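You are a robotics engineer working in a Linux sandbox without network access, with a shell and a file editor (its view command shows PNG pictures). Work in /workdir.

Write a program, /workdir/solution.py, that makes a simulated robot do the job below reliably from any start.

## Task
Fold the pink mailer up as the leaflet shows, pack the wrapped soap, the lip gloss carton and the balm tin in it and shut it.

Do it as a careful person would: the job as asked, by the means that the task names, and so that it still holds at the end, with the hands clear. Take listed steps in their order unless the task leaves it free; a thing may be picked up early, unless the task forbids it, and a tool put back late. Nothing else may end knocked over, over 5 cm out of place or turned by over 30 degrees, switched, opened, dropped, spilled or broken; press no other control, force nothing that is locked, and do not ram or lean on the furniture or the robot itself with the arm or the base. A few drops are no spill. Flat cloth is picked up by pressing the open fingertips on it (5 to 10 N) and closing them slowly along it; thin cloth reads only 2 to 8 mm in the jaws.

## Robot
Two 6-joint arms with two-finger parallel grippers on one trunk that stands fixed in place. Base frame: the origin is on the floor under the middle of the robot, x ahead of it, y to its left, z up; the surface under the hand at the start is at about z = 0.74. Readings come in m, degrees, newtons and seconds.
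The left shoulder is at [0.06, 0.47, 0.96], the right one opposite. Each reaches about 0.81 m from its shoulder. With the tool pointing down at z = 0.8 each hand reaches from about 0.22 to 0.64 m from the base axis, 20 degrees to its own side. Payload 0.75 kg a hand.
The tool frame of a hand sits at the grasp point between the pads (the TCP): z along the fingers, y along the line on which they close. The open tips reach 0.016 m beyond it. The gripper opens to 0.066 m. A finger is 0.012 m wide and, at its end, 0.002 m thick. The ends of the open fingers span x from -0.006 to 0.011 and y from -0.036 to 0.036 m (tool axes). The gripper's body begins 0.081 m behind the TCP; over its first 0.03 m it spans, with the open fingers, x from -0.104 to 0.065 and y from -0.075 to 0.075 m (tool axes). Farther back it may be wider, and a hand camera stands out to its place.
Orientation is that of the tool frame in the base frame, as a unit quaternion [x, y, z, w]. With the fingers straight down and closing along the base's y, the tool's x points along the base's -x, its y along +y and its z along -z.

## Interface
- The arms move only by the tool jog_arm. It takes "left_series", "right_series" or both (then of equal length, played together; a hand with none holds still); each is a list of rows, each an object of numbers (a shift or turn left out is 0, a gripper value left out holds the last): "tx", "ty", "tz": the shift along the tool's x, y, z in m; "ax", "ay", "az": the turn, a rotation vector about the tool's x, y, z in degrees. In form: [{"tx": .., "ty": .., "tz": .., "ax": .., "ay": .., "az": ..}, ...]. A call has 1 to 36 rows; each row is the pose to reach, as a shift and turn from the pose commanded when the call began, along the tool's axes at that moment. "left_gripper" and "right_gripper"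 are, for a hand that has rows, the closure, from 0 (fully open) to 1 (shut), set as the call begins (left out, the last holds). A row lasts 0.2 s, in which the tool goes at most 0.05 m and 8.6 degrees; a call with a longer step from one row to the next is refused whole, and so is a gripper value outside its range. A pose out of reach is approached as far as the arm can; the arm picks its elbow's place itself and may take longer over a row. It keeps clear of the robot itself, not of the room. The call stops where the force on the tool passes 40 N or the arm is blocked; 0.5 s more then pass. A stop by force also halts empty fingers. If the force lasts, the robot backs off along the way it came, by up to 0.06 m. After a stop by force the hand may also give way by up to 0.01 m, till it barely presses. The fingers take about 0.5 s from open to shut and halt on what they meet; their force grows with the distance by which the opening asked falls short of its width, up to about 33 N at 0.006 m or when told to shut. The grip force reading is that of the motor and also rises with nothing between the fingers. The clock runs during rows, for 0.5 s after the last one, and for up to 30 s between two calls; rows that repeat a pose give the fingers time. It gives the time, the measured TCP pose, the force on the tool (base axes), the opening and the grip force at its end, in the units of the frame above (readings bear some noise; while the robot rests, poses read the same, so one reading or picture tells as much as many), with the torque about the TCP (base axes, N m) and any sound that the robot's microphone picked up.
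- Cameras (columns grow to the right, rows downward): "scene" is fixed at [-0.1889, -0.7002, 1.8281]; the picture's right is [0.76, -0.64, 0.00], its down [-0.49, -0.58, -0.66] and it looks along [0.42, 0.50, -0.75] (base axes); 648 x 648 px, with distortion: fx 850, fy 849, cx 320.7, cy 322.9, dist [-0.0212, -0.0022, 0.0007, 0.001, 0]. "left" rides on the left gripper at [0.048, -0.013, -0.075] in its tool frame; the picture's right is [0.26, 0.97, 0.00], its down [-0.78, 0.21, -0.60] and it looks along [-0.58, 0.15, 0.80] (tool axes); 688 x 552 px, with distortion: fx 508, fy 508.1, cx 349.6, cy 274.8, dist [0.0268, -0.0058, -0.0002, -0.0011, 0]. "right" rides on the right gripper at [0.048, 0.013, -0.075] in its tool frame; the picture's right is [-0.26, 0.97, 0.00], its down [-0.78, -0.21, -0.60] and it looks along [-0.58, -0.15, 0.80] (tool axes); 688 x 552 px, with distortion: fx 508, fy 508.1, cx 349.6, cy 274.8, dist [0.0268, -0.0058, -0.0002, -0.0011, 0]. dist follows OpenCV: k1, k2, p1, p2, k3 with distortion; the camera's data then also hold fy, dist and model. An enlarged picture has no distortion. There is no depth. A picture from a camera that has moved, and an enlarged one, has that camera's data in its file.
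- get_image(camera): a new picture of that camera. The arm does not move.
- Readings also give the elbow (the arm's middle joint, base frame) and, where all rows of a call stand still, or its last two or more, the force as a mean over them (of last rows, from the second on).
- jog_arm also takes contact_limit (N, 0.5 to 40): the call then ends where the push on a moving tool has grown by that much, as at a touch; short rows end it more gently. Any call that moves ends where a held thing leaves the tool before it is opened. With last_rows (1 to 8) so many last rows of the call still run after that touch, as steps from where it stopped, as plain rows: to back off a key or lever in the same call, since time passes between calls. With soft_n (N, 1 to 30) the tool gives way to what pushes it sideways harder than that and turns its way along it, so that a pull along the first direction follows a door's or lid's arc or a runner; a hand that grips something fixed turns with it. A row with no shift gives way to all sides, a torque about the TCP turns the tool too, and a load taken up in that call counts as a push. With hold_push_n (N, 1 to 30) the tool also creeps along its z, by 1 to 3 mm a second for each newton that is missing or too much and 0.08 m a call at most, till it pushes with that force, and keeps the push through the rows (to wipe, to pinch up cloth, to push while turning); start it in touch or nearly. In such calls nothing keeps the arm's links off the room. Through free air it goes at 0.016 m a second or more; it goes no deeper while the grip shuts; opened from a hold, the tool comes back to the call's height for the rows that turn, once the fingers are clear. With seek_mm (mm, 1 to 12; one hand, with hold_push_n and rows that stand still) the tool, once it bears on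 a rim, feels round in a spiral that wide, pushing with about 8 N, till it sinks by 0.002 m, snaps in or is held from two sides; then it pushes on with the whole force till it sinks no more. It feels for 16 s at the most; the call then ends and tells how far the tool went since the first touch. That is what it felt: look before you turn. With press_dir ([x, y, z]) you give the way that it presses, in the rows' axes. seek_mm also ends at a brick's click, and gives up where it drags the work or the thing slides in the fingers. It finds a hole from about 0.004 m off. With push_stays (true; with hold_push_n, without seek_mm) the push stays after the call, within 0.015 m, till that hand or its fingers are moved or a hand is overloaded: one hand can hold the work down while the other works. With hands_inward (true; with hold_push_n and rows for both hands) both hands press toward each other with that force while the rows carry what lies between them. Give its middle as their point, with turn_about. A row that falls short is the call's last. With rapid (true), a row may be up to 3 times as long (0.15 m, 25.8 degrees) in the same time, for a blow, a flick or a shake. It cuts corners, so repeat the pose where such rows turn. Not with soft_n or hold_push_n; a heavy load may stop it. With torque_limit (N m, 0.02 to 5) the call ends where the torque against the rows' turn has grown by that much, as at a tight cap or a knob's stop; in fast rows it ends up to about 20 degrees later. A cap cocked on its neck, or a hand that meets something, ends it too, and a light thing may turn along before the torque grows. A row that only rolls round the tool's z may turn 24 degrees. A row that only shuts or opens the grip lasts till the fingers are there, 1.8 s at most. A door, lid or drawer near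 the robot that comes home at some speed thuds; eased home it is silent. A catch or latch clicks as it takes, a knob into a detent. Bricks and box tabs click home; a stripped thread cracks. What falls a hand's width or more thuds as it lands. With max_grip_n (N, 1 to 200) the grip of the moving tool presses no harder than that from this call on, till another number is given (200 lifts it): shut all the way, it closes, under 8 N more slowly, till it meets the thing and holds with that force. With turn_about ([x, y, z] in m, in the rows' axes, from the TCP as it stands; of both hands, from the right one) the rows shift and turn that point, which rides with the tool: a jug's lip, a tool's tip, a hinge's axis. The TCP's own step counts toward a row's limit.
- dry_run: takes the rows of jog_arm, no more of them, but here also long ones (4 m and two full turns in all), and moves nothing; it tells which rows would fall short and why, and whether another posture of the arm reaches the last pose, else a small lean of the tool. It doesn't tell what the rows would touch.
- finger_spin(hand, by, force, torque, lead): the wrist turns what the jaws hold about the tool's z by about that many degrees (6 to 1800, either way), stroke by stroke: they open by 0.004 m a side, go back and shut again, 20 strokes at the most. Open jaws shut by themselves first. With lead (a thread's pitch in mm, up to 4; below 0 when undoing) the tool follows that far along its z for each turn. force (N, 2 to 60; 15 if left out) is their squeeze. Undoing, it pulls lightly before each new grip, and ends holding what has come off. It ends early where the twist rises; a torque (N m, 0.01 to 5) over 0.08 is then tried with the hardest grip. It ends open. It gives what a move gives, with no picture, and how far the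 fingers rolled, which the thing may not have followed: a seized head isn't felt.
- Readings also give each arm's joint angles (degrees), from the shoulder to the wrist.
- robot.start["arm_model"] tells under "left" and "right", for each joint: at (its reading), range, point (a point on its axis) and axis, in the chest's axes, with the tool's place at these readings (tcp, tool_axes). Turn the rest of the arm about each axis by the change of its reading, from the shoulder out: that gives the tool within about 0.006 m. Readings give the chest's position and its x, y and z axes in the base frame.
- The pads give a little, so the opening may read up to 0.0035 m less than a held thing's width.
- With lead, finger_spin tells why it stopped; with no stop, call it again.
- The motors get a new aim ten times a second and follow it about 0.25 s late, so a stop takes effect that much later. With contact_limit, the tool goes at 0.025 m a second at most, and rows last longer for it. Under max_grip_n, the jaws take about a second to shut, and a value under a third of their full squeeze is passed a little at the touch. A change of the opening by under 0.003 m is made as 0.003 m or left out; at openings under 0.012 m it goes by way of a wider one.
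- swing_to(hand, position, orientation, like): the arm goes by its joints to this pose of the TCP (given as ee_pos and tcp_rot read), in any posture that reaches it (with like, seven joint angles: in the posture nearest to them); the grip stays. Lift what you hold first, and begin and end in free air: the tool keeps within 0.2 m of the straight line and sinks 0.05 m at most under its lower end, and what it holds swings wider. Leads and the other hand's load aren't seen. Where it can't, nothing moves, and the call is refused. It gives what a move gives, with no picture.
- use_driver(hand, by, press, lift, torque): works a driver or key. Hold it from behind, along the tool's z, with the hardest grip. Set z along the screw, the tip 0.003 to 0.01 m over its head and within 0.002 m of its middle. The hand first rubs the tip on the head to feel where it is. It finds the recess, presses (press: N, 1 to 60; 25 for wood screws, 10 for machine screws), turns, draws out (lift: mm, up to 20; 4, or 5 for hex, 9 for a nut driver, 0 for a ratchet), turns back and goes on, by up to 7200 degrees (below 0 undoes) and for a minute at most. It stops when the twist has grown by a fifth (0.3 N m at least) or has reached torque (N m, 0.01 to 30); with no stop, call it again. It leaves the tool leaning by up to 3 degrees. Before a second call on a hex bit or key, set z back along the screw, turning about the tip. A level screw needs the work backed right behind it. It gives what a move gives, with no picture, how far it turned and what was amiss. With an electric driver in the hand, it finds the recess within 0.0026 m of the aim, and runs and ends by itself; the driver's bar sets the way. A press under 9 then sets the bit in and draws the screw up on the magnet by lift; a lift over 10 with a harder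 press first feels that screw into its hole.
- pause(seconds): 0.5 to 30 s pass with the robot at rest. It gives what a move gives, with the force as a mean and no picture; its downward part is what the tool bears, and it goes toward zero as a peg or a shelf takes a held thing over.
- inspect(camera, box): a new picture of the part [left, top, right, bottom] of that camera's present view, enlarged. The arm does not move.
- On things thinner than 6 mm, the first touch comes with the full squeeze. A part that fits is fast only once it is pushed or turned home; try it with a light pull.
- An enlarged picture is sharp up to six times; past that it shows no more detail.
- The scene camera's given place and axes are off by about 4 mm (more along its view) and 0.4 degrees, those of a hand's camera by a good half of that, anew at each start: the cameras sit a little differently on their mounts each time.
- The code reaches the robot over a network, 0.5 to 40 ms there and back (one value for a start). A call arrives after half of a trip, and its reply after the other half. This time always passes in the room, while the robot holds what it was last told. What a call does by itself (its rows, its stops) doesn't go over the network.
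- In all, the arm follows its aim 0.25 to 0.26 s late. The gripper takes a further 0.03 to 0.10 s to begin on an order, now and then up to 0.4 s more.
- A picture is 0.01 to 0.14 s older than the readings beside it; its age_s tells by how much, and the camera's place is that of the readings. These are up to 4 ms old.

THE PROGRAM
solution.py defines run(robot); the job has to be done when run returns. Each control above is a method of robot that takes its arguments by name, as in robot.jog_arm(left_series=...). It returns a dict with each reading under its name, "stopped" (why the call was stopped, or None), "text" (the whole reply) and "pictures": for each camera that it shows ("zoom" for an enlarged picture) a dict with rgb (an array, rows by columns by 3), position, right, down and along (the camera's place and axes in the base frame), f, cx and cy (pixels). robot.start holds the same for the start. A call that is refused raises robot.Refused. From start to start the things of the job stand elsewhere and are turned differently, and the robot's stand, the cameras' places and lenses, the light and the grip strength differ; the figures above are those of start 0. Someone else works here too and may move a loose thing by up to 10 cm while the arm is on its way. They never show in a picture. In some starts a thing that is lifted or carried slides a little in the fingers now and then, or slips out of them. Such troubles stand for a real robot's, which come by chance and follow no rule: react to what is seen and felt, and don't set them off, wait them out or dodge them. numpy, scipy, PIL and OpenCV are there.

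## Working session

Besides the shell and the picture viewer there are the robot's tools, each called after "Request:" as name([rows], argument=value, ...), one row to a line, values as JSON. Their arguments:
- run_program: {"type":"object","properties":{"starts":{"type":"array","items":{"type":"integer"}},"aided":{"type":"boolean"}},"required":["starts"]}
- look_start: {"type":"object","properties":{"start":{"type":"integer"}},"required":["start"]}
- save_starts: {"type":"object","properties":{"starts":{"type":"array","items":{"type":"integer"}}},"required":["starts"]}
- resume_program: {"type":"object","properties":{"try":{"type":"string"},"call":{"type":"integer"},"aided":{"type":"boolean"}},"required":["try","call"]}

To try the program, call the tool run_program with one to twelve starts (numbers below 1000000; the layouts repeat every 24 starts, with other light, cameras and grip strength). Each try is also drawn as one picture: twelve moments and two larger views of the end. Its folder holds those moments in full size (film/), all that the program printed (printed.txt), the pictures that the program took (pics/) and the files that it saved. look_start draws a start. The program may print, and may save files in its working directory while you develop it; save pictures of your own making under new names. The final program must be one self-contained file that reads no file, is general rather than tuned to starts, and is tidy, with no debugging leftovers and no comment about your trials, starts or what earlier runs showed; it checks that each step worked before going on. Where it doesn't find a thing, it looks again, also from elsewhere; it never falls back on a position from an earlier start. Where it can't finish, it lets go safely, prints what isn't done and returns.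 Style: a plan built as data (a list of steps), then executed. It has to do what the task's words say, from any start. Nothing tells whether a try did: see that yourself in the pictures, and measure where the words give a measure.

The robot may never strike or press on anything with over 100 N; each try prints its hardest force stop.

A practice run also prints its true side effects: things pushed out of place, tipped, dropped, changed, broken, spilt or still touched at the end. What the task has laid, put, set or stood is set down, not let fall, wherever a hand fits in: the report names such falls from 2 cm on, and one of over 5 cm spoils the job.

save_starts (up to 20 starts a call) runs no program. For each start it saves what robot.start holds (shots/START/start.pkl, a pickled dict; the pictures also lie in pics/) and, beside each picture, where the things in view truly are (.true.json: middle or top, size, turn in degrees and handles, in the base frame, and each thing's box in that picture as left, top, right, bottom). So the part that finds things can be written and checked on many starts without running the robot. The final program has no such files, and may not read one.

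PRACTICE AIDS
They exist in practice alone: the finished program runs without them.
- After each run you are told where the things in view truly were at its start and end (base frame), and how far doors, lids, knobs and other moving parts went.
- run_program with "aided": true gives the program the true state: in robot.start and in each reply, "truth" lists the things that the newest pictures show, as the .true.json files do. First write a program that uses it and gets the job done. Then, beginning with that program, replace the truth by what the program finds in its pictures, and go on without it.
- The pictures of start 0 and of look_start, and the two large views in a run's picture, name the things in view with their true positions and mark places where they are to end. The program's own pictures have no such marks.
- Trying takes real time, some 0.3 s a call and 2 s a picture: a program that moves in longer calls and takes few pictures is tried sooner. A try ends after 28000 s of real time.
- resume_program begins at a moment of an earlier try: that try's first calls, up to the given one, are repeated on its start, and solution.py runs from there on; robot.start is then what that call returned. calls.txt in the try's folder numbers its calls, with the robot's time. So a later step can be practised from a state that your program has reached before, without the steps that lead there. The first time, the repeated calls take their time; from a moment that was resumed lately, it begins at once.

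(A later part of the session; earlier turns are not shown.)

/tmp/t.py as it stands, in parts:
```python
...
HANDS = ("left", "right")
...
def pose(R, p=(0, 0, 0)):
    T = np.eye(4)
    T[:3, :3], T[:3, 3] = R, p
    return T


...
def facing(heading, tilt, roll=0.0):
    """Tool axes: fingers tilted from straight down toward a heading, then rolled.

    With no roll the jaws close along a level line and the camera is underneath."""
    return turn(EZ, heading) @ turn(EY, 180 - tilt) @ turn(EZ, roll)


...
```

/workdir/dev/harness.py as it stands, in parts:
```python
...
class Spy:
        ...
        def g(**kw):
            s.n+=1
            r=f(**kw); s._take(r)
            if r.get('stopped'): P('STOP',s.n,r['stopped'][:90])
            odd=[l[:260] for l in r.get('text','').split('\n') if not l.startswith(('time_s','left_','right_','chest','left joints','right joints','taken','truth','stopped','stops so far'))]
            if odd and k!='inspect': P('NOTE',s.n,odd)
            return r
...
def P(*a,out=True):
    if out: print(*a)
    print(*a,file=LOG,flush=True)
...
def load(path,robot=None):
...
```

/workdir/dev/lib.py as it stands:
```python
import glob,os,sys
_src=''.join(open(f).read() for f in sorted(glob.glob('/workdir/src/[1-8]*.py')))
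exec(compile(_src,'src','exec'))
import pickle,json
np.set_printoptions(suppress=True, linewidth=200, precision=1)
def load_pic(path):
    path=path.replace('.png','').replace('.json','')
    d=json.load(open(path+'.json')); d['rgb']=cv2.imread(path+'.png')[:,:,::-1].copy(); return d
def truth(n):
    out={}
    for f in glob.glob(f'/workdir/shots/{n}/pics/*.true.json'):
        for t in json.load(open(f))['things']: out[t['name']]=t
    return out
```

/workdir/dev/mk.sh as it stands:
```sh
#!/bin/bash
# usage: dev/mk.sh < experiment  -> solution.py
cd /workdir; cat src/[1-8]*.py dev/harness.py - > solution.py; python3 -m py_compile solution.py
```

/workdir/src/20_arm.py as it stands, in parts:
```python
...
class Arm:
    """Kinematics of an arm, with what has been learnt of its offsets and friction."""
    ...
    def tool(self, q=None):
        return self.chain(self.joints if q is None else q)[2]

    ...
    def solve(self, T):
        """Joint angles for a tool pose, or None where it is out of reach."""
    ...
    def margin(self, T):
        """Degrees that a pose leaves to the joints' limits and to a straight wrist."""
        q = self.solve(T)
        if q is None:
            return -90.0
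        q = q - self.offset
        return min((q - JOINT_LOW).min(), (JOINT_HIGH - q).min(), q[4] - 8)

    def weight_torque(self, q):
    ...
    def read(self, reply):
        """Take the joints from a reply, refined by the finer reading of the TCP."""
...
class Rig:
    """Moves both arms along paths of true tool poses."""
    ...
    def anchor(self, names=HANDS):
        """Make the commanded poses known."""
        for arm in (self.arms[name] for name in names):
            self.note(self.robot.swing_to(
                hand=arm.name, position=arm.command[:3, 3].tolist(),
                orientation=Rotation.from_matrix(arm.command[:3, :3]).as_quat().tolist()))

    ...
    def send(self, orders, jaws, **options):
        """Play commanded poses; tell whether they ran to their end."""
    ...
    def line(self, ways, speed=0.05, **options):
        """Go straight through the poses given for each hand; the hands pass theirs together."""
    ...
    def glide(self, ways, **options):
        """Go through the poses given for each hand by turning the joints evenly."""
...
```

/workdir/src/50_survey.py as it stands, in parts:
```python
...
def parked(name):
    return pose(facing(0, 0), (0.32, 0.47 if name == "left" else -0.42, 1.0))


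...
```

```bash
cd /workdir; cat /tmp/a.py; sed -n '/^def run/,$p' runs/021_start9/solution.py; tail -3 runs/021_start9/calls.txt | cut -c1-300
```

```text
exec(open('/workdir/dev/lib.py').read())
D=pickle.load(open(sorted(glob.glob('/workdir/runs/*/D.pkl'))[-1],'rb'))
X=[];Y=[];G=[]
for d in D:
    a=Arm(d['h']); ax,pt,T=a.chain(d['q']); J=np.vstack([np.cross(ax,T[:3,3]-pt).T,ax.T])
    tau=J.T@np.r_[d['F'],d['M']]; dq=d['q']-d['cmd']; X.append(dq);Y.append(tau);G.append(a.weight_torque(d['q']))
    if not(d['h']=='right' and 'press' not in d['tag'] and 'slide' not in d['tag']): print(d['h'][0],d['tag'].ljust(10),d['tip'],d['F'],np.round(dq,2).tolist(),np.round(tau,2).tolist(),d['c'][:2] if d['c'] else '')
X,Y,G=map(np.array,(X,Y,G))
for j in range(6):
    A=np.c_[Y[:,j],G[:,j]]; c=np.linalg.lstsq(A,X[:,j],rcond=None)[0]; print(j,np.round(c,3).tolist(),np.std(A@c-X[:,j]).round(3))
def run(robot):
    spy,rig=load('019_start9/ck_drag.pkl',robot); B=rig.B
    L,R=rig.arms['left'],rig.arms['right']; D=[]
    def rec(tag,hs=HANDS):
        for h in hs:
            a=rig.arms[h]; r=rig.reply
            D.append(dict(tag=tag,h=h,cmd=a.solve(a.command),q=a.joints-a.offset,lead=a.lead.copy(),F=np.array(r[h+'_ft_force']),M=np.array(r[h+'_torque']),tip=where(rig,h,B),c=spy.now.get('pink mailer',{}).get('centre')))
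        pickle.dump(D,open('D.pkl','wb'))
    bl=bearing(rig,'left',B,-40,0); br=bearing(rig,'right',B,125,0)
    l=lambda z,s=0,r=0,t=0:hp(B,-40-s*np.sin(np.radians(bl))+r*np.cos(np.radians(bl)),s*np.cos(np.radians(bl))+r*np.sin(np.radians(bl)),z,bl,t,90)
    rr=lambda z:hp(B,125,0,z,br,40)
    rig.glide({'left':l(60),'right':rr(60)}); rec('air'); rig.picture('scene')
    for z in (30,10): rig.line({'left':l(z),'right':rr(z)},free=True); rec('air')
    for z in (3,0,-3,-6,-9,-12): rig.line({'left':l(z)},speed=0.015); rec(f'press{z}',['left'])
    for z in (-9,-6,-3,0,-6): rig.line({'left':l(z)},speed=0.015); rec(f'release{z}',['left'])
    for s in (4,8,16,24,16,8,0,-8,0): rig.line({'left':l(-6,s)},speed=0.015); rec(f'drag{s}',['left'])
    for z in (3,-5,-15,-25,-35): rig.line({'right':rr(z)},speed=0.03); rec(f'press{z}',['right'])
    rig.line({'left':l(10)}); rec('air',['left'])
    for s in (10,-10,0): rig.line({'left':l(10,s)},speed=0.015); rec(f'airs{s}',['left'])
    rig.line({'left':l(-1)},speed=0.015); rec('light')
    for s in (4,8,16,24,16,8,0): rig.line({'left':l(-1,s)},speed=0.015); rec(f'slide{s}')
    rig.line({'left':l(60),'right':rr(60)}); rec('air')
    for roll in (30,-40,20):
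        rig.glide({'left':hp(B,-40,0,90,bl+roll,30,90+roll)}); rec('air',['left'])
74 124.8 s jog_arm
75 129.3 s jog_arm
76 133.6 s jog_arm
```

```bash
cd /workdir; python3 /tmp/a.py | cut -c1-200 | head -48; python3 /tmp/a.py | tail -6
```

```text
l air        [-40.1  -1.2  59.8] [-10.7   7.4   1.6] [0.06, 0.21, 0.56, 0.11, -0.12, -0.09] [0.59, 0.92, 4.51, 0.19, 2.24, -0.04] [0.383, 0.192]
l air        [-39.4  -1.   31.1] [ 2.6 -1.4  4.3] [0.01, 0.01, -0.06, 0.2, 0.19, -0.28] [-0.28, -1.77, -1.7, -0.07, -0.18, 0.02] [0.383, 0.192]
l air        [-39.8  -0.8  10.7] [ 2.5 -1.4  4.5] [0.03, -0.02, -0.12, 0.1, 0.36, -0.18] [-0.28, -1.91, -1.69, -0.03, -0.18, 0.05] [0.383, 0.192]
l press3     [-40.5  -0.9   3.8] [-2.   2.8 11.8] [0.02, -0.11, -0.11, 0.1, 0.65, -0.18] [-0.38, -3.41, -0.29, -0.08, 1.15, 0.06] [0.383, 0.192]
l press0     [-40.3  -0.7   3.8] [-4.   3.5 19.5] [0.03, -0.56, -0.06, 0.01, 1.01, -0.18] [-0.09, -5.88, -0.77, -0.04, 1.66, 0.06] [0.383, 0.192]
l press-3    [-40.1  -0.6   3.7] [-7.2  4.8 25.2] [0.02, -0.98, 0.0, 0.0, 1.43, -0.08] [0.33, -7.39, -0.39, 0.08, 2.34, 0.07] [0.383, 0.192]
l press-6    [-39.6  -0.5   3.7] [-13.3  11.2  29.3] [0.02, -1.42, 0.11, 0.0, 1.75, 0.02] [-0.03, -7.2, 2.66, 0.01, 4.11, 0.1] [0.383, 0.192]
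l press-9    [-38.1  -0.2   3.6] [-12.8  10.7  35. ] [0.12, -1.84, 0.28, -0.3, 1.79, 0.42] [-0.05, -9.52, 1.31, -0.02, 4.0, 0.13] [0.384, 0.191]
l press-12   [-37.    0.7   3.9] [-1.6  2.1 -1. ] [0.0, 0.0, -0.0, -0.0, 0.0, 0.0] [-0.23, 0.54, 0.94, 0.02, 0.15, 0.03] [0.384, 0.192]
l release-9  [-33.5   1.    3.8] [-5.   4.1 20. ] [0.05, -1.84, -0.16, -0.16, 0.62, 0.42] [0.06, -6.68, -1.2, -0.03, 1.05, 0.01] [0.384, 0.192]
l release-6  [-34.1   0.9   3.9] [ 3.7 -2.3 -4.6] [-0.01, 0.76, -0.18, 0.03, -0.09, 0.02] [-0.2, 0.54, -1.37, -0.18, -1.22, -0.06] [0.384, 0.192]
l release-3  [-36.1   0.6   3.8] [ 3.1 -2.2 -7.3] [-0.05, 1.23, -0.22, 0.11, 0.05, 0.02] [-0.08, 1.71, -0.62, -0.11, -1.1, -0.05] [0.384, 0.192]
l release0   [-37.2   0.3   5. ] [ 6.4 -5.  -9.1] [-0.03, 1.49, -0.2, 0.12, 0.03, 0.02] [-0.08, 1.57, -2.12, -0.17, -1.95, -0.07] [0.384, 0.192]
l release-6  [-36.5   0.5   3.8] [-8.   7.6 15.4] [0.02, -1.44, 0.11, -0.07, 0.87, 0.42] [-0.24, -3.49, 2.14, -0.02, 2.45, 0.02] [0.384, 0.192]
l drag4      [-36.2   0.6   3.7] [-5.1  2.7 15.7] [0.64, -1.38, 0.08, -0.16, 0.77, 1.01] [0.46, -4.48, -0.05, 0.12, 1.58, 0.03] [0.384, 0.192]
l drag8      [-35.5   1.2   3.6] [-3.5 -2.9 17.5] [1.02, -1.42, 0.18, 0.24, 0.46, 0.8] [1.69, -6.14, -2.5, 0.52, 0.59, 0.05] [0.384, 0.192]
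l drag16     [-35.1   9.    3.7] [-11.6   2.7  13.6] [1.04, -1.38, 0.43, 0.42, 0.08, 0.39] [2.04, -3.18, 1.98, 0.71, 2.03, 0.06] [0.39, 0.196]
l drag24     [-35.6  15.7   3.5] [-8.1 -2.2  9.6] [1.21, -1.33, 0.4, 0.55, -0.21, 0.27] [2.66, -2.49, 0.56, 0.74, 1.19, 0.01] [0.395, 0.2]
l drag16     [-35.8  16.9   3.8] [ 8.9 -5.6  3.6] [-0.18, -0.22, -0.34, 0.61, 0.19, -0.4] [-0.5, -3.24, -4.94, -0.16, -1.82, 0.04] [0.395, 0.201]
l drag8      [-34.9  12.4   3.7] [ 9.7 -4.   0.5] [-0.46, 0.37, -0.33, -0.09, 0.23, -0.19] [-1.15, -2.05, -4.28, -0.52, -1.82, -0.05] [0.393, 0.199]
l drag0      [-33.5   3.4   3.8] [ 5.9 -2.6 -2.8] [-0.32, 0.38, -0.26, -0.08, 0.26, -0.37] [-0.74, -0.2, -2.19, -0.27, -1.26, 0.01] [0.39, 0.194]
l drag-8     [-32.   -5.5   3.9] [ 4.6 -1.8  0.2] [-0.19, -0.11, 0.05, -0.07, 0.12, -0.26] [-0.69, -0.69, -1.72, -0.24, -0.59, 0.0] [0.388, 0.192]
l drag0      [-32.6  -2.5   3.8] [ 3.7 -5.5 -0.7] [0.41, 0.39, -0.26, 0.33, 0.26, -0.18] [0.71, -1.0, -2.63, 0.13, -1.27, -0.04] [0.39, 0.193]
r press3     [120.4   9.3  21.9] [-11.7 -19.3   4.3] [-0.03, -0.96, 0.39, -0.56, -0.04, 0.77] [-0.9, 0.67, 4.04, -0.03, 2.36, 0.04] [0.39, 0.193]
r press-5    [119.3   7.8  12.7] [-10.7 -14.2   6.1] [-0.05, -1.01, 0.58, 0.64, 0.14, -0.53] [0.59, -0.69, 2.68, -0.01, 2.02, -0.05] [0.39, 0.193]
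r press-15   [119.1   8.2   4.5] [-11.5 -15.7   6.7] [-0.05, -1.25, 0.8, 0.74, -0.03, -0.63] [0.48, -0.62, 2.99, -0.03, 2.19, -0.07] [0.39, 0.193]
r press-25   [117.8  12.5   4.1] [-11.6 -16.7  11.3] [-0.03, -1.82, 0.48, 0.74, -0.15, -0.63] [0.11, -3.67, 1.3, -0.01, 1.64, -0.01] [0.39, 0.195]
r press-35   [116.8  16.4   3.8] [-11.8 -15.2  15.2] [-0.04, -2.53, 0.42, 0.74, -0.4, -0.63] [0.9, -6.66, -0.69, 0.02, 0.87, -0.06] [0.392, 0.198]
l air        [-36.6  -1.1  14.7] [ 5.9 -5.8 -8.2] [0.1, 1.51, -0.09, 0.33, -0.17, -0.28] [0.23, 1.29, -2.25, 0.05, -1.97, -0.02] [0.392, 0.198]
l airs10     [-38.7   8.8  15.2] [ 6.5 -6.7 -6.6] [0.1, 1.22, 0.06, 0.33, -0.08, -0.1] [0.5, 0.8, -2.68, -0.02, -1.85, -0.09] [0.392, 0.198]
l airs-10    [-35.4  -9.3  15.7] [ 1.4 -1.2 -3.1] [-0.09, 0.61, 0.35, 0.12, 0.0, -0.05] [-0.1, 1.1, 0.07, 0.1, -0.12, 0.08] [0.393, 0.198]
l airs0      [-36.8  -1.5  15.8] [ 3.  -3.6 -7.2] [0.23, 1.3, -0.08, 0.13, 0.21, 0.22] [0.27, 1.62, -0.86, 0.14, -1.22, 0.03] [0.393, 0.198]
l light      [-36.7  -0.7   4.3] [-0.2  0.2  4.4] [0.22, -0.73, -0.14, -0.17, 0.46, 0.32] [-0.1, -1.26, -0.32, 0.1, 0.44, 0.08] [0.393, 0.198]
l slide4     [-37.4   1.4   3.6] [-0.8 -1.9  4.1] [0.49, -0.62, -0.1, -0.17, 0.35, 0.71] [0.72, -1.4, -0.74, 0.28, 0.17, 0.04] [0.393, 0.198]
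r slide4     [116.7  17.2   4. ] [ -6.9 -10.5  12.4] [-0.05, -2.4, 0.19, 0.74, -0.42, -0.63] [-0.13, -6.1, -1.47, -0.03, 0.22, -0.02] [0.393, 0.198]
l slide8     [-37.5   1.7   3.6] [-1.4 -5.7  7.5] [0.98, -0.67, -0.03, 0.03, 0.33, 0.8] [2.07, -3.09, -2.23, 0.53, -0.22, -0.03] [0.393, 0.198]
r slide8     [116.7  17.2   4. ] [-7.1 -9.8 11.8] [-0.04, -2.39, 0.18, 0.74, -0.42, -0.63] [0.26, -5.78, -1.37, -0.0, 0.22, -0.03] [0.393, 0.198]
l slide16    [-39.3  13.1   3.8] [-9.3  7.   4.5] [0.46, -0.7, 0.33, 0.02, 0.15, 0.59] [0.07, 0.29, 3.89, 0.22, 2.01, 0.09] [0.393, 0.199]
r slide16    [116.6  17.4   4. ] [-6.7 -9.8 13.1] [-0.05, -2.38, 0.19, 0.74, -0.52, -0.63] [-0.02, -6.82, -2.04, -0.02, -0.07, -0.01] [0.393, 0.199]
l slide24    [-41.1  21.8   3.8] [-8.1  6.9  3.5] [0.35, -0.67, 0.47, 0.03, 0.06, 0.57] [-0.27, 0.57, 3.74, 0.05, 1.91, 0.07] [0.393, 0.199]
r slide24    [116.5  17.5   4. ] [-6.1 -8.3 13.3] [-0.04, -2.35, 0.13, 0.74, -0.5, -0.63] [0.26, -7.29, -2.56, 0.02, -0.33, -0.0] [0.393, 0.199]
l slide16    [-40.4  20.3   3.7] [11.  -4.2  1.1] [-0.69, 0.49, -0.24, 0.24, 0.27, -0.6] [-1.44, -2.29, -4.68, -0.42, -1.82, 0.09] [0.393, 0.199]
r slide16    [116.6  17.6   4. ] [-5.6 -8.4 12.5] [-0.05, -2.35, 0.12, 0.74, -0.51, -0.63] [-0.07, -6.83, -2.36, 0.01, -0.32, 0.01] [0.393, 0.199]
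l slide8     [-38.1   9.1   3.5] [ 8.2 -6.  -5.8] [-0.11, 1.07, -0.19, 0.03, 0.23, -0.29] [-0.12, 0.41, -3.1, -0.25, -1.82, -0.12] [0.393, 0.199]
r slide8     [116.6  17.6   4. ] [-5.9 -8.5 13.6] [-0.05, -2.35, 0.12, 0.74, -0.51, -0.63] [0.09, -7.54, -2.73, -0.03, -0.42, -0.04] [0.393, 0.199]
l slide0     [-36.7   0.9   3.8] [ 4.6 -2.4 -7.6] [-0.07, 1.08, -0.13, 0.04, 0.26, -0.17] [-0.48, 1.69, -0.99, -0.11, -1.23, 0.03] [0.393, 0.199]
r slide0     [116.6  17.6   4. ] [-5.5 -8.1 12.4] [-0.04, -2.34, 0.11, 0.74, -0.51, -0.63] [-0.03, -6.7, -2.28, 0.02, -0.22, 0.02] [0.393, 0.199]
l air        [-37.3  -0.1  65.3] [ 0.6  1.8 -8.6] [-0.0, 1.33, 0.55, 0.12, -0.24, 0.03] [-0.71, 3.04, 1.85, -0.12, -0.22, 0.04] [0.39, 0.194]
0 [0.396, 0.0] 0.181
1 [0.316, 0.021] 0.717
2 [0.106, 0.114] 0.391
3 [0.107, -0.758] 0.354
4 [0.181, -0.691] 0.376
5 [2.635, 5.253] 0.415
```

```bash
cd /workdir; dev/mk.sh <<'E'
def run(robot):
    spy=Spy(robot); rig=Rig(spy); rig.anchor(); rig.glide({h:parked(h) for h in HANDS}); D=[]
    rng=np.random.default_rng(int(abs(robot.start['left_ee_pos'][0])*1e4))
    def raw(qs,n):
        orders={}
        for h,q in qs.items():
            a=rig.arms[h]; q0=a.solve(a.command); orders[h]=[a.tool(q0+(q-q0)*(k+1)/n) for k in range(n)]
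        ok=rig.send(orders,{})
        for h,q in qs.items():
            a=rig.arms[h]; a.aim=a.joints.copy(); a.lead=np.zeros(6)
        return ok
    def rec(tag,d):
        for h in HANDS:
            a=rig.arms[h]; r=rig.reply
            D.append(dict(tag=tag,h=h,cmd=a.solve(a.command),q=a.joints-a.offset,d=d[h].copy(),F=np.array(r[h+'_ft_force']),M=np.array(r[h+'_torque'])))
    def pick(h,side):
        a=rig.arms[h]
        while True:
            if h==side: p=np.array([rng.uniform(.28,.5),a.sense*rng.uniform(-0.25,0.1),rng.uniform(.86,.92)])
            else: p=np.array([rng.uniform(.28,.5),-a.sense*rng.uniform(.42,.55),rng.uniform(.87,.95)]) if rng.random()<.5 else np.array([rng.uniform(.35,.5),-a.sense*rng.uniform(.45,.55),0.9])
            b=np.degrees(np.arctan2(*(p-a.shoulder)[1::-1]))
            T=pose(facing(b+rng.uniform(-50,50),rng.uniform(0,50) if h==side else rng.uniform(0,15),rng.uniform(-100,100)),p)
            if a.margin(T)>12: return T
    for i in range(10):
        side=HANDS[i//5]
        if i==5: rig.glide({h:parked(h) for h in HANDS})
        Ts={h:pick(h,side) for h in HANDS}
        try:
            if not rig.glide(Ts): continue
            qs={h:rig.arms[h].solve(Ts[h]) for h in HANDS}; d={h:rng.choice([-1,1],6) for h in HANDS}
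            raw({h:qs[h]-3*d[h] for h in HANDS},3); raw(qs,2); rec('fast',d)
            raw(qs,2); rec('rest',d)
            raw({h:qs[h]+0.6*d[h] for h in HANDS},2); rec('step',d)
            raw({h:qs[h]+3*d[h] for h in HANDS},2); d={h:-d[h] for h in HANDS}; raw({h:qs[h]-d[h] for h in HANDS},1); raw(qs,6); rec('slow',d)
            raw({h:qs[h]-0.6*d[h] for h in HANDS},2); rec('back',d)
        except robot.Refused as e: P('refused',str(e)[:80])
    pickle.dump(D,open('D.pkl','wb'))
E
```

```text
(no output)
```

Request:
run_program(starts=[9,1,14])

```text
start 9: the program ran to its end; ended at 145 s after 94 calls; force stops 0; side effects: none; picture: runs/022_start9/film.png
truly, at the start (base frame, m): pink mailer middle [0.357, 0.155, 0.741], turned -78.0 degrees; wrapped soap middle [0.314, -0.269, 0.755], turned 53.0 degrees; pink mailer inside top [0.361, 0.156, 0.743], turned -78.0 degrees; lip gloss carton middle [0.381, -0.32, 0.755], turned 53.0 degrees; balm tin middle [0.445, -0.369, 0.754], turned 53.0 degrees; project board middle [0.381, -0.32, 0.743], turned 53.0 degrees; pink mailer right front ear middle [0.294, 0.023, 0.741], turned to -0.0 degrees (shut 90.0, open 0.0); pink mailer front wall middle [0.269, 0.136, 0.741], turned to 0.0 degrees (shut 90.0, open 0.0); pink mailer right outer wall middle [0.384, 0.033, 0.741], turned to -0.0 degrees (shut 90.0, open 0.0); pink mailer right wall top middle [0.391, -0.001, 0.741], turned to 0.0 degrees (shut 90.0, open 0.0); pink mailer right inner wall middle [0.398, -0.034, 0.741], turned to 0.0 degrees (shut 90.0, open 0.0); pink mailer right back ear middle [0.469, 0.061, 0.741], turned to 0.0 degrees (shut 90.0, open 0.0); pink mailer back wall middle [0.446, 0.174, 0.741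], turned to -0.0 degrees (shut 90.0, open 0.0); pink mailer left front ear middle [0.245, 0.25, 0.741], turned to -0.0 degrees (shut 90.0, open 0.0); pink mailer left outer wall middle [0.331, 0.277, 0.741], turned to -0.0 degrees (shut 90.0, open 0.0); pink mailer left wall top middle [0.323, 0.312, 0.741], turned to 0.0 degrees (shut 90.0, open 0.0)
truly, at the end (base frame, m): pink mailer middle [0.357, 0.155, 0.741], turned -78.0 degrees; wrapped soap middle [0.314, -0.269, 0.755], turned 53.0 degrees; pink mailer inside top [0.361, 0.156, 0.743], turned -78.0 degrees; lip gloss carton middle [0.381, -0.32, 0.755], turned 53.0 degrees; balm tin middle [0.445, -0.369, 0.754], turned 53.0 degrees; pink mailer right inner wall middle [0.398, -0.034, 0.741], turned to 0.0 degrees (shut 90.0, open 0.0); pink mailer right wall top middle [0.391, -0.001, 0.741], turned to 0.0 degrees (shut 90.0, open 0.0); pink mailer right front ear middle [0.294, 0.023, 0.741], turned to -0.0 degrees (shut 90.0, open 0.0); pink mailer right outer wall middle [0.384, 0.033, 0.741], turned to -0.0 degrees (shut 90.0, open 0.0); pink mailer right back ear middle [0.469, 0.061, 0.741], turned to 0.0 degrees (shut 90.0, open 0.0); pink mailer front wall middle [0.269, 0.136, 0.741], turned to 0.0 degrees (shut 90.0, open 0.0); pink mailer left inner wall middle [0.316, 0.345, 0.741], turned to 0.0 degrees (shut 90.0, open 0.0); pink mailer back wall middle [0.446, 0.174, 0.741], turned to -0.0 degrees (shut 90.0, open 0.0); pink mailer left wall top middle [0.323, 0.312, 0.741], turned to 0.0 degrees (shut 90.0, open 0.0); pink mailer right lid wing middle [0.555, 0.09, 0.741], turned to 0.0 degrees (shut 90.0, open 0.0); pink mailer left back ear middle [0.42, 0.288, 0.741], turned to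 0.0 degrees (shut 90.0, open 0.0)
truly, parts that move: pink mailer right front ear turns from 90 (shut) to 0 (open) degrees: -0 at the start, -0 to -0 on the way, -0 at the end; pink mailer front wall turns from 90 (shut) to 0 (open) degrees: 0 at the start, 0 to 0 on the way, 0 at the end; pink mailer right outer wall turns from 90 (shut) to 0 (open) degrees: -0 at the start, -0 to -0 on the way, -0 at the end; pink mailer right wall top turns from 90 (shut) to 0 (open) degrees: 0 at the start, 0 to 0 on the way, 0 at the end; pink mailer right inner wall turns from 90 (shut) to 0 (open) degrees: 0 at the start, 0 to 0 on the way, 0 at the end; pink mailer right back ear turns from 90 (shut) to 0 (open) degrees: 0 at the start, 0 to 0 on the way, 0 at the end; pink mailer back wall turns from 90 (shut) to 0 (open) degrees: -0 at the start, -0 to -0 on the way, -0 at the end; pink mailer left front ear turns from 90 (shut) to 0 (open) degrees: -0 at the start, -0 to -0 on the way, -0 at the end

start 1: the program ran to its end; ended at 138 s after 94 calls; force stops 0; side effects: none; picture: runs/022_start1/film.png
truly, at the start (base frame, m): pink mailer middle [0.353, 0.077, 0.741], turned -77.0 degrees; wrapped soap middle [0.44, -0.227, 0.755], turned -4.0 degrees; pink mailer inside top [0.357, 0.078, 0.743], turned -77.0 degrees; lip gloss carton middle [0.434, -0.311, 0.755], turned -4.0 degrees; balm tin middle [0.429, -0.391, 0.754], turned -4.0 degrees; project board middle [0.434, -0.311, 0.743], turned -4.0 degrees; pink mailer right outer wall middle [0.381, -0.044, 0.741], turned to -0.0 degrees (shut 90.0, open 0.0); pink mailer front wall middle [0.265, 0.057, 0.741], turned to 0.0 degrees (shut 90.0, open 0.0); pink mailer right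 front ear middle [0.292, -0.056, 0.741], turned to -0.0 degrees (shut 90.0, open 0.0); pink mailer right wall top middle [0.389, -0.078, 0.741], turned to 0.0 degrees (shut 90.0, open 0.0); pink mailer back wall middle [0.442, 0.098, 0.741], turned to -0.0 degrees (shut 90.0, open 0.0); pink mailer right back ear middle [0.466, -0.016, 0.741], turned to 0.0 degrees (shut 90.0, open 0.0); pink mailer right inner wall middle [0.396, -0.112, 0.741], turned to 0.0 degrees (shut 90.0, open 0.0); pink mailer left outer wall middle [0.326, 0.199, 0.741], turned to -0.0 degrees (shut 90.0, open 0.0); pink mailer left front ear middle [0.241, 0.171, 0.741], turned to -0.0 degrees (shut 90.0, open 0.0); pink mailer right lid wing middle [0.552, 0.015, 0.741], turned to 0.0 degrees (shut 90.0, open 0.0)
truly, at the end (base frame, m): pink mailer middle [0.353, 0.077, 0.741], turned -77.0 degrees; wrapped soap middle [0.44, -0.227, 0.755], turned -4.0 degrees; pink mailer inside top [0.357, 0.078, 0.743], turned -77.0 degrees; lip gloss carton middle [0.434, -0.311, 0.755], turned -4.0 degrees; balm tin middle [0.429, -0.391, 0.754], turned -4.0 degrees; pink mailer right outer wall middle [0.381, -0.044, 0.741], turned to -0.0 degrees (shut 90.0, open 0.0); pink mailer right back ear middle [0.466, -0.016, 0.741], turned to 0.0 degrees (shut 90.0, open 0.0); pink mailer right wall top middle [0.389, -0.078, 0.741], turned to 0.0 degrees (shut 90.0, open 0.0); pink mailer right inner wall middle [0.396, -0.112, 0.741], turned to 0.0 degrees (shut 90.0, open 0.0); pink mailer back wall middle [0.442, 0.098, 0.741], turned to -0.0 degrees (shut 90.0, open 0.0); pink mailer front wall middle [0.265, 0.057, 0.741], turned to 0.0 degrees (shut 90.0, open 0.0); pink mailer right lid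 wing middle [0.552, 0.015, 0.741], turned to 0.0 degrees (shut 90.0, open 0.0); pink mailer lid middle [0.528, 0.117, 0.741], turned to -0.0 degrees (shut 90.0, open 0.0); pink mailer left back ear middle [0.415, 0.21, 0.741], turned to 0.0 degrees (shut 90.0, open 0.0); pink mailer left outer wall middle [0.326, 0.199, 0.741], turned to -0.0 degrees (shut 90.0, open 0.0); pink mailer left front ear middle [0.241, 0.171, 0.741], turned to -0.0 degrees (shut 90.0, open 0.0)
truly, parts that move: pink mailer right outer wall turns from 90 (shut) to 0 (open) degrees: -0 at the start, -0 to -0 on the way, -0 at the end; pink mailer front wall turns from 90 (shut) to 0 (open) degrees: 0 at the start, 0 to 0 on the way, 0 at the end; pink mailer right front ear turns from 90 (shut) to 0 (open) degrees: -0 at the start, -0 to -0 on the way, -0 at the end; pink mailer right wall top turns from 90 (shut) to 0 (open) degrees: 0 at the start, 0 to 0 on the way, 0 at the end; pink mailer back wall turns from 90 (shut) to 0 (open) degrees: -0 at the start, -0 to -0 on the way, -0 at the end; pink mailer right back ear turns from 90 (shut) to 0 (open) degrees: 0 at the start, 0 to 0 on the way, 0 at the end; pink mailer right inner wall turns from 90 (shut) to 0 (open) degrees: 0 at the start, 0 to 0 on the way, 0 at the end; pink mailer left outer wall turns from 90 (shut) to 0 (open) degrees: -0 at the start, -0 to -0 on the way, -0 at the end

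start 14: the program ran to its end; ended at 137 s after 94 calls; force stops 0; side effects: none; picture: runs/022_start14/film.png
truly, at the start (base frame, m): pink mailer middle [0.355, 0.141, 0.741], turned -57.0 degrees; wrapped soap middle [0.459, -0.294, 0.755], turned -169.0 degrees; pink mailer inside top [0.359, 0.143, 0.743], turned -57.0 degrees; lip gloss carton middle [0.442, -0.21, 0.755], turned -169.0 degrees; balm tin middle [0.426, -0.132, 0.754], turned -169.0 degrees; project board middle [0.442, -0.21, 0.743], turned -169.0 degrees; pink mailer front wall middle [0.28, 0.092, 0.741], turned to 0.0 degrees (shut 90.0, open 0.0); pink mailer left front ear middle [0.218, 0.191, 0.741], turned to -0.0 degrees (shut 90.0, open 0.0); pink mailer left outer wall middle [0.288, 0.246, 0.741], turned to -0.0 degrees (shut 90.0, open 0.0); pink mailer right front ear middle [0.343, -0.005, 0.741], turned to -0.0 degrees (shut 90.0, open 0.0); pink mailer right inner wall middle [0.46, -0.022, 0.741], turned to 0.0 degrees (shut 90.0, open 0.0); pink mailer left wall top middle [0.269, 0.276, 0.741], turned to 0.0 degrees (shut 90.0, open 0.0); pink mailer right wall top middle [0.442, 0.007, 0.741], turned to 0.0 degrees (shut 90.0, open 0.0); pink mailer right outer wall middle [0.423, 0.036, 0.741], turned to -0.0 degrees (shut 90.0, open 0.0); pink mailer back wall middle [0.432, 0.19, 0.741], turned to -0.0 degrees (shut 90.0, open 0.0); pink mailer left inner wall middle [0.251, 0.304, 0.741], turned to 0.0 degrees (shut 90.0, open 0.0)
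truly, at the end (base frame, m): pink mailer middle [0.355, 0.141, 0.741], turned -57.0 degrees; wrapped soap middle [0.459, -0.294, 0.755], turned -169.0 degrees; pink mailer inside top [0.359, 0.143, 0.743], turned -57.0 degrees; lip gloss carton middle [0.442, -0.21, 0.755], turned -169.0 degrees; balm tin middle [0.426, -0.132, 0.754], turned -169.0 degrees; pink mailer right wall top middle [0.442, 0.007, 0.741], turned to 0.0 degrees (shut 90.0, open 0.0); pink mailer right outer wall middle [0.423, 0.036, 0.741], turned to -0.0 degrees (shut 90.0, open 0.0); pink mailer right inner wall middle [0.46, -0.022, 0.741], turned to 0.0 degrees (shut 90.0, open 0.0); pink mailer right back ear middle [0.493, 0.092, 0.741], turned to 0.0 degrees (shut 90.0, open 0.0); pink mailer right front ear middle [0.343, -0.005, 0.741], turned to -0.0 degrees (shut 90.0, open 0.0); pink mailer right lid wing middle [0.564, 0.15, 0.741], turned to 0.0 degrees (shut 90.0, open 0.0); pink mailer back wall middle [0.432, 0.19, 0.741], turned to -0.0 degrees (shut 90.0, open 0.0); pink mailer front wall middle [0.28, 0.092, 0.741], turned to 0.0 degrees (shut 90.0, open 0.0); pink mailer left inner wall middle [0.251, 0.304, 0.741], turned to 0.0 degrees (shut 90.0, open 0.0); pink mailer lid middle [0.506, 0.238, 0.741], turned to -0.0 degrees (shut 90.0, open 0.0); project board middle [0.442, -0.21, 0.743], turned -169.0 degrees
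truly, parts that move: pink mailer front wall turns from 90 (shut) to 0 (open) degrees: 0 at the start, 0 to 0 on the way, 0 at the end; pink mailer left front ear turns from 90 (shut) to 0 (open) degrees: -0 at the start, -0 to -0 on the way, -0 at the end; pink mailer left outer wall turns from 90 (shut) to 0 (open) degrees: -0 at the start, -0 to -0 on the way, -0 at the end; pink mailer right front ear turns from 90 (shut) to 0 (open) degrees: -0 at the start, -0 to -0 on the way, -0 at the end; pink mailer right inner wall turns from 90 (shut) to 0 (open) degrees: 0 at the start, 0 to 0 on the way, 0 at the end; pink mailer left wall top turns from 90 (shut) to 0 (open) degrees: 0 at the start, 0 to 0 on the way, 0 at the end; pink mailer right wall top turns from 90 (shut) to 0 (open) degrees: 0 at the start, 0 to 0 on the way, 0 at the end; pink mailer right outer wall turns from 90 (shut) to 0 (open) degrees: -0 at the start, -0 to -0 on the way, -0 at the end
```

```bash
ls /workdir/runs | tail -3
```

```text
022_start1
022_start14
022_start9
```

```bash
cd /workdir; cat > /tmp/b.py <<'E'
exec(open('/workdir/dev/lib.py').read())
import matplotlib; matplotlib.use('Agg'); import matplotlib.pyplot as plt
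fig,ax=plt.subplots(3,6,figsize=(20,10))
for i,f in enumerate(sorted(glob.glob('/workdir/runs/022*/D.pkl'))):
    D=pickle.load(open(f,'rb'))
    for d in D:
        a=Arm(d['h']); g=a.weight_torque(d['q']); e=d['q']-d['cmd']
        for j in range(6):
            s=d['d'][j]*(-1 if d['tag']=='back' else 1)
            ax[i,j].plot(g[j] if j else np.hypot(*(a.tool(d['q'])[:2,3]-a.shoulder[:2])),e[j],{'fast':'o','rest':'+','step':'s','slow':'^','back':'x'}[d['tag']],ms=4,color={('left',1):'r',('left',-1):'b',('right',1):'orange',('right',-1):'c'}[d['h'],s])
plt.tight_layout(); plt.savefig('/workdir/out/m.png',dpi=75)
E
python3 /tmp/b.py 2>&1 | tail -3
```

```text
    import matplotlib; matplotlib.use('Agg'); import matplotlib.pyplot as plt
    ^^^^^^^^^^^^^^^^^
ModuleNotFoundError: No module named 'matplotlib'
```

```bash
cd /workdir; cat > dev/plot.py <<'E'
import numpy as np, cv2
def scatter(series,title='',size=(330,260)):
    """series: list of (x,y,rgb,marker)"""
    W,H=size; im=np.full((H,W,3),255,np.uint8)
    X=np.concatenate([np.ravel(s[0]) for s in series]); Y=np.concatenate([np.ravel(s[1]) for s in series])
    x0,x1,y0,y1=X.min(),X.max()+1e-9,Y.min(),Y.max()+1e-9
    f=lambda x,y:(int(35+(x-x0)/(x1-x0)*(W-45)),int(H-20-(y-y0)/(y1-y0)*(H-40)))
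    if y0<0<y1: cv2.line(im,f(x0,0),f(x1,0),(200,200,200))
    for x,y,c,m in series:
        pts=[f(a,b) for a,b in zip(np.ravel(x),np.ravel(y))]
        if m=='-': cv2.polylines(im,[np.array(pts)],False,c[::-1])
        else:
            for p in pts: cv2.drawMarker(im,p,c[::-1],m,6)
    for t,p in ((f'{y1:.2f}',(0,22)),(f'{y0:.2f}',(0,H-22)),(f'{x0:.2f}',(30,H-4)),(f'{x1:.2f}',(W-40,H-4)),(title,(60,12))): cv2.putText(im,t,p,0,0.4,(0,0,0))
    return im
def grid(ims,n,path='/workdir/out/m.png'):
    ims=ims+[np.full_like(ims[0],255)]*(-len(ims)%n)
    cv2.imwrite(path,np.vstack([np.hstack(ims[i:i+n]) for i in range(0,len(ims),n)]))
E
cat > /tmp/b.py <<'E'
exec(open('/workdir/dev/lib.py').read()); exec(open('/workdir/dev/plot.py').read())
ims=[]
for i,f in enumerate(sorted(glob.glob('/workdir/runs/022*/D.pkl'))):
    D=pickle.load(open(f,'rb'))
    for j in range(6):
        S=[]
        for d in D:
            a=Arm(d['h']); g=a.weight_torque(d['q']); e=d['q']-d['cmd']
            s=d['d'][j]*(-1 if d['tag']=='back' else 1)
            S.append(([g[j] if j else np.hypot(*(a.tool(d['q'])[:2,3]-a.shoulder[:2]))],[e[j]],{('left',1):(255,0,0),('left',-1):(0,0,255),('right',1):(255,160,0),('right',-1):(0,200,200)}[d['h'],s],{'fast':4,'rest':0,'step':3,'slow':5,'back':1}[d['tag']]))
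        ims.append(scatter(S,f'{f[18:26]} j{j}',(300,300)))
grid(ims,6)
E
python3 /tmp/b.py
```

```text
(no output)
```

View /workdir/out/m.png

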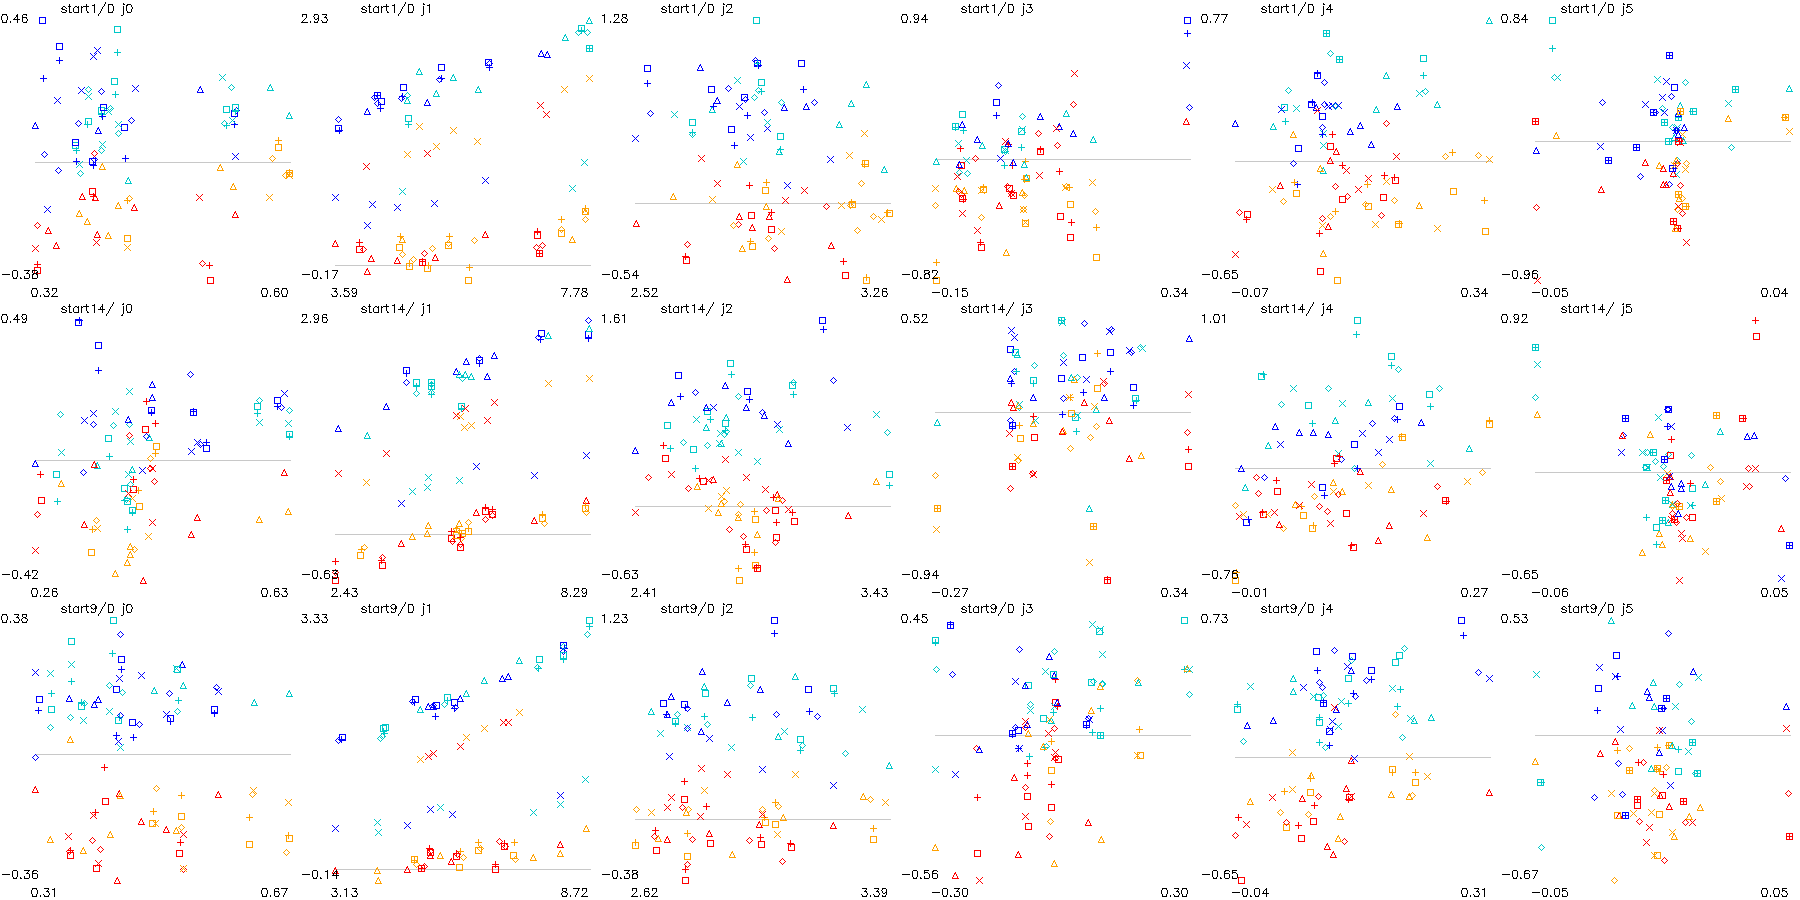

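```bash
cd /workdir; cat > /tmp/b.py <<'E'
exec(open('/workdir/dev/lib.py').read()); exec(open('/workdir/dev/plot.py').read())
for i,f in enumerate(sorted(glob.glob('/workdir/runs/022*/D.pkl'))[1:]):
    D=pickle.load(open(f,'rb'))
    for h in HANDS:
        E=[d for d in D if d['h']==h]; print(f,h)
        for k in range(0,len(E),5):
            r,s=E[k+1],E[k+3]; a=Arm(h)
            e1,e2=r['q']-r['cmd'],s['q']-s['cmd']
            m=(e1+e2)/2; fr=(e2-e1)/2*r['d']
            with np.printoptions(precision=2): print(np.round(r['cmd']).astype(int),m-0.2*a.weight_torque(r['q'])*np.array([0,1,.5,0,0,0]),fr,np.round(a.weight_torque(r['q'])[1],1))
E
python3 /tmp/b.py
```

```text
/workdir/runs/022_start14/D.pkl left
[ 54  30  79   1  70 -68] [-0.04  0.01 -0.1  -0.05 -0.01 -0.18] [0.21 1.25 0.34 0.24 0.29 0.1 ] 7.2
[ 62  44  62 -33  54 112] [ 0.07 -0.07  0.41  0.1  -0.1   0.27] [ 0.11  1.11  0.8   0.31 -0.08 -0.05] 8.2
[ 53  10 112 -32  42  40] [ 0.2   0.12  0.17 -0.11 -0.08  0.27] [0.07 1.11 0.39 0.15 0.41 0.05] 5.1
[ 51  -1 134 -25  27 143] [ 0.15 -0.    0.25 -0.43 -0.15  0.57] [ 0.16  1.06 -0.02  0.51  0.38 -0.35] 3.5
[ 42  21 109  46  23  13] [-0.07  0.2  -0.02  0.11  0.04 -0.39] [ 0.13  1.06  0.59  0.05  0.27 -0.05] 6.1
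[-12   1 121  -2  55  90] [ 0.13  0.23  0.33  0.08 -0.36  0.05] [ 0.36  1.18  0.36  0.03  0.02 -0.15] 4.1
[  5  18  97   0  63 -75] [-0.12  0.09 -0.03 -0.02 -0.04 -0.15] [ 0.29  0.9   0.79 -0.05  0.04 -0.1 ] 5.9
[  6  11 101  -1  66 -27] [ 0.04  0.11  0.06  0.03  0.14 -0.02] [0.11 1.22 0.42 0.05 0.1  0.1 ] 5.3
[  3  15 102  -2  56  17] [ 0.21  0.18  0.23 -0.06 -0.2   0.13] [0.01 1.03 0.41 0.05 0.19 0.15] 5.8
[ -3 -13 140 -15  44  80] [-0.03  0.06  0.3   0.09  0.16 -0.07] [0.02 0.91 0.33 0.14 0.08 0.  ] 2.4
/workdir/runs/022_start14/D.pkl right
[ -9  14 103   0  61  68] [-0.07  0.03  0.08  0.04 -0.05 -0.25] [ 0.04  1.04  0.4  -0.14  0.2  -0.05] 5.5
[-13   6 115   0  58  57] [-0.13  0.11 -0.09  0.14  0.2  -0.24] [ 0.11  1.02  0.15  0.06  0.44 -0.05] 4.6
[ -6  -9 133   1  46  39] [-0.11 -0.03  0.03  0.21  0.28 -0.3 ] [-0.03  0.79  0.35  0.31  0.42  0.1 ] 3.0
[  2   6 115  -1  51 -77] [-0.19  0.1   0.06  0.13  0.07 -0.18] [0.2  0.9  0.42 0.2  0.23 0.3 ] 4.7
[ -3  12 106  -2  59 -35] [-0.22 -0.13  0.17  0.05 -0.03 -0.26] [0.08 0.79 0.69 0.11 0.36 0.1 ] 5.3
[ 60  13 109  -8  43  81] [ 0.05  0.04 -0.21  0.17  0.33 -0.12] [ 0.03  1.1   0.47 -0.16  0.12  0.05] 5.3
[ 46   4 129 -58  31  82] [-0.28  0.14  0.08 -0.09 -0.42 -0.02] [ 0.04  1.03  0.16  0.15  0.29 -0.25] 4.3
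[ 38  12 110   2  51 -51] [-0.27  0.1  -0.21  0.14  0.41 -0.43] [ 0.09  1.07  0.61  0.09  0.5  -0.  ] 5.2
[ 50  32  90 -50  26 -24] [-0.02  0.07  0.21 -0.59 -0.02  0.55] [0.19 1.23 0.45 0.05 0.45 0.2 ] 7.2
[ 44  41  63  32  50 -34] [-0.05 -0.02 -0.15 -0.3   0.23  0.3 ] [ 0.13  1.22 -0.02  0.24 -0.1  -0.05] 8.2
/workdir/runs/022_start9/D.pkl left
[  50   11  115   26   36 -104] [-0.03  0.09  0.   -0.15  0.09  0.02] [0.08 1.08 0.41 0.09 0.25 0.1 ] 5.0
[ 57  17 110  -4  31 -25] [-0.07 -0.02  0.01  0.23  0.23 -0.37] [ 0.12  1.03  0.37  0.01  0.42 -0.  ] 5.7
[42 42 59  3 70 80] [ 0.    0.02 -0.   -0.15 -0.   -0.  ] [0.12 1.31 0.35 0.19 0.25 0.3 ] 8.2
[ 40  27  82   4  63 -86] [-0.06  0.09  0.02 -0.08  0.04 -0.05] [0.15 1.12 0.47 0.08 0.26 0.25] 6.8
[51 26 92 43 50 -6] [ 0.   -0.01  0.25 -0.06 -0.2  -0.17] [0.26 1.24 0.59 0.49 0.27 0.3 ] 6.7
[ -1  16 100   2  58  -8] [-0.06  0.09  0.    0.06  0.2  -0.08] [0.3  1.04 0.42 0.25 0.22 0.25] 5.8
[  -1   12  107    1   55 -105] [ 0.06  0.19  0.13 -0.06 -0.08  0.02] [0.1  0.94 0.34 0.1  0.28 0.15] 5.2
[ -7   7 113  -1  58 -12] [-0.06  0.14  0.02  0.12 -0.03 -0.08] [0.22 1.11 0.61 0.01 0.49 0.2 ] 4.9
[  -1   12  104    1   62 -108] [-0.01  0.05  0.11  0.04 -0.07 -0.13] [0.15 0.93 0.15 0.15 0.24 0.05] 5.3
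[-15  -7 132   6  42 -98] [ 0.01  0.2   0.02 -0.26  0.12  0.12] [0.11 0.88 0.36 0.21 0.34 0.15] 3.3
/workdir/runs/022_start9/D.pkl right
[  7  19 102  -7  53  37] [-0.01  0.12  0.05 -0.15 -0.01  0.04] [0.11 1.06 0.3  0.25 0.3  0.2 ] 5.9
[-1 12 96 -1 68 81] [ 0.03  0.11 -0.04  0.1   0.09 -0.05] [ 0.26  1.03  0.25 -0.1   0.27  0.  ] 5.6
[ -7   9 113   0  52  69] [-0.06  0.16 -0.04  0.06  0.06 -0.27] [ 0.21  1.01  0.35 -0.04  0.16  0.2 ] 4.9
[   0    2  120    2   56 -116] [-0.04  0.08 -0.   -0.04  0.02 -0.02] [ 0.21  0.93  0.4  -0.05  0.26  0.15] 4.2
[  2   1 123  -6  42 -50] [ 0.12 -0.    0.09 -0.2   0.03  0.23] [0.08 0.98 0.45 0.29 0.24 0.3 ] 4.2
[ 56  41  68 -33  46  77] [-0.02 -0.12  0.14  0.26  0.06 -0.18] [ 0.16  1.3   0.32 -0.    0.14  0.15] 8.1
[  47   49   55   32   44 -117] [-0.03  0.15 -0.2  -0.04  0.07 -0.17] [ 0.2   1.35  0.2   0.4   0.15 -0.05] 8.7
[ 49  20  92  -3  56 -38] [ 0.01  0.19 -0.09  0.02  0.08 -0.01] [0.17 1.08 0.2  0.04 0.28 0.15] 6.3
[ 47  31  82 -12  57 100] [-0.03  0.17 -0.09  0.11  0.15 -0.28] [0.19 1.21 0.42 0.09 0.27 0.1 ] 7.1
[ 58  36  73  -1  68 -41] [ 0.04 -0.1   0.19 -0.04 -0.17 -0.1 ] [ 0.16  1.26  0.39 -0.    0.25 -0.05] 7.6
```

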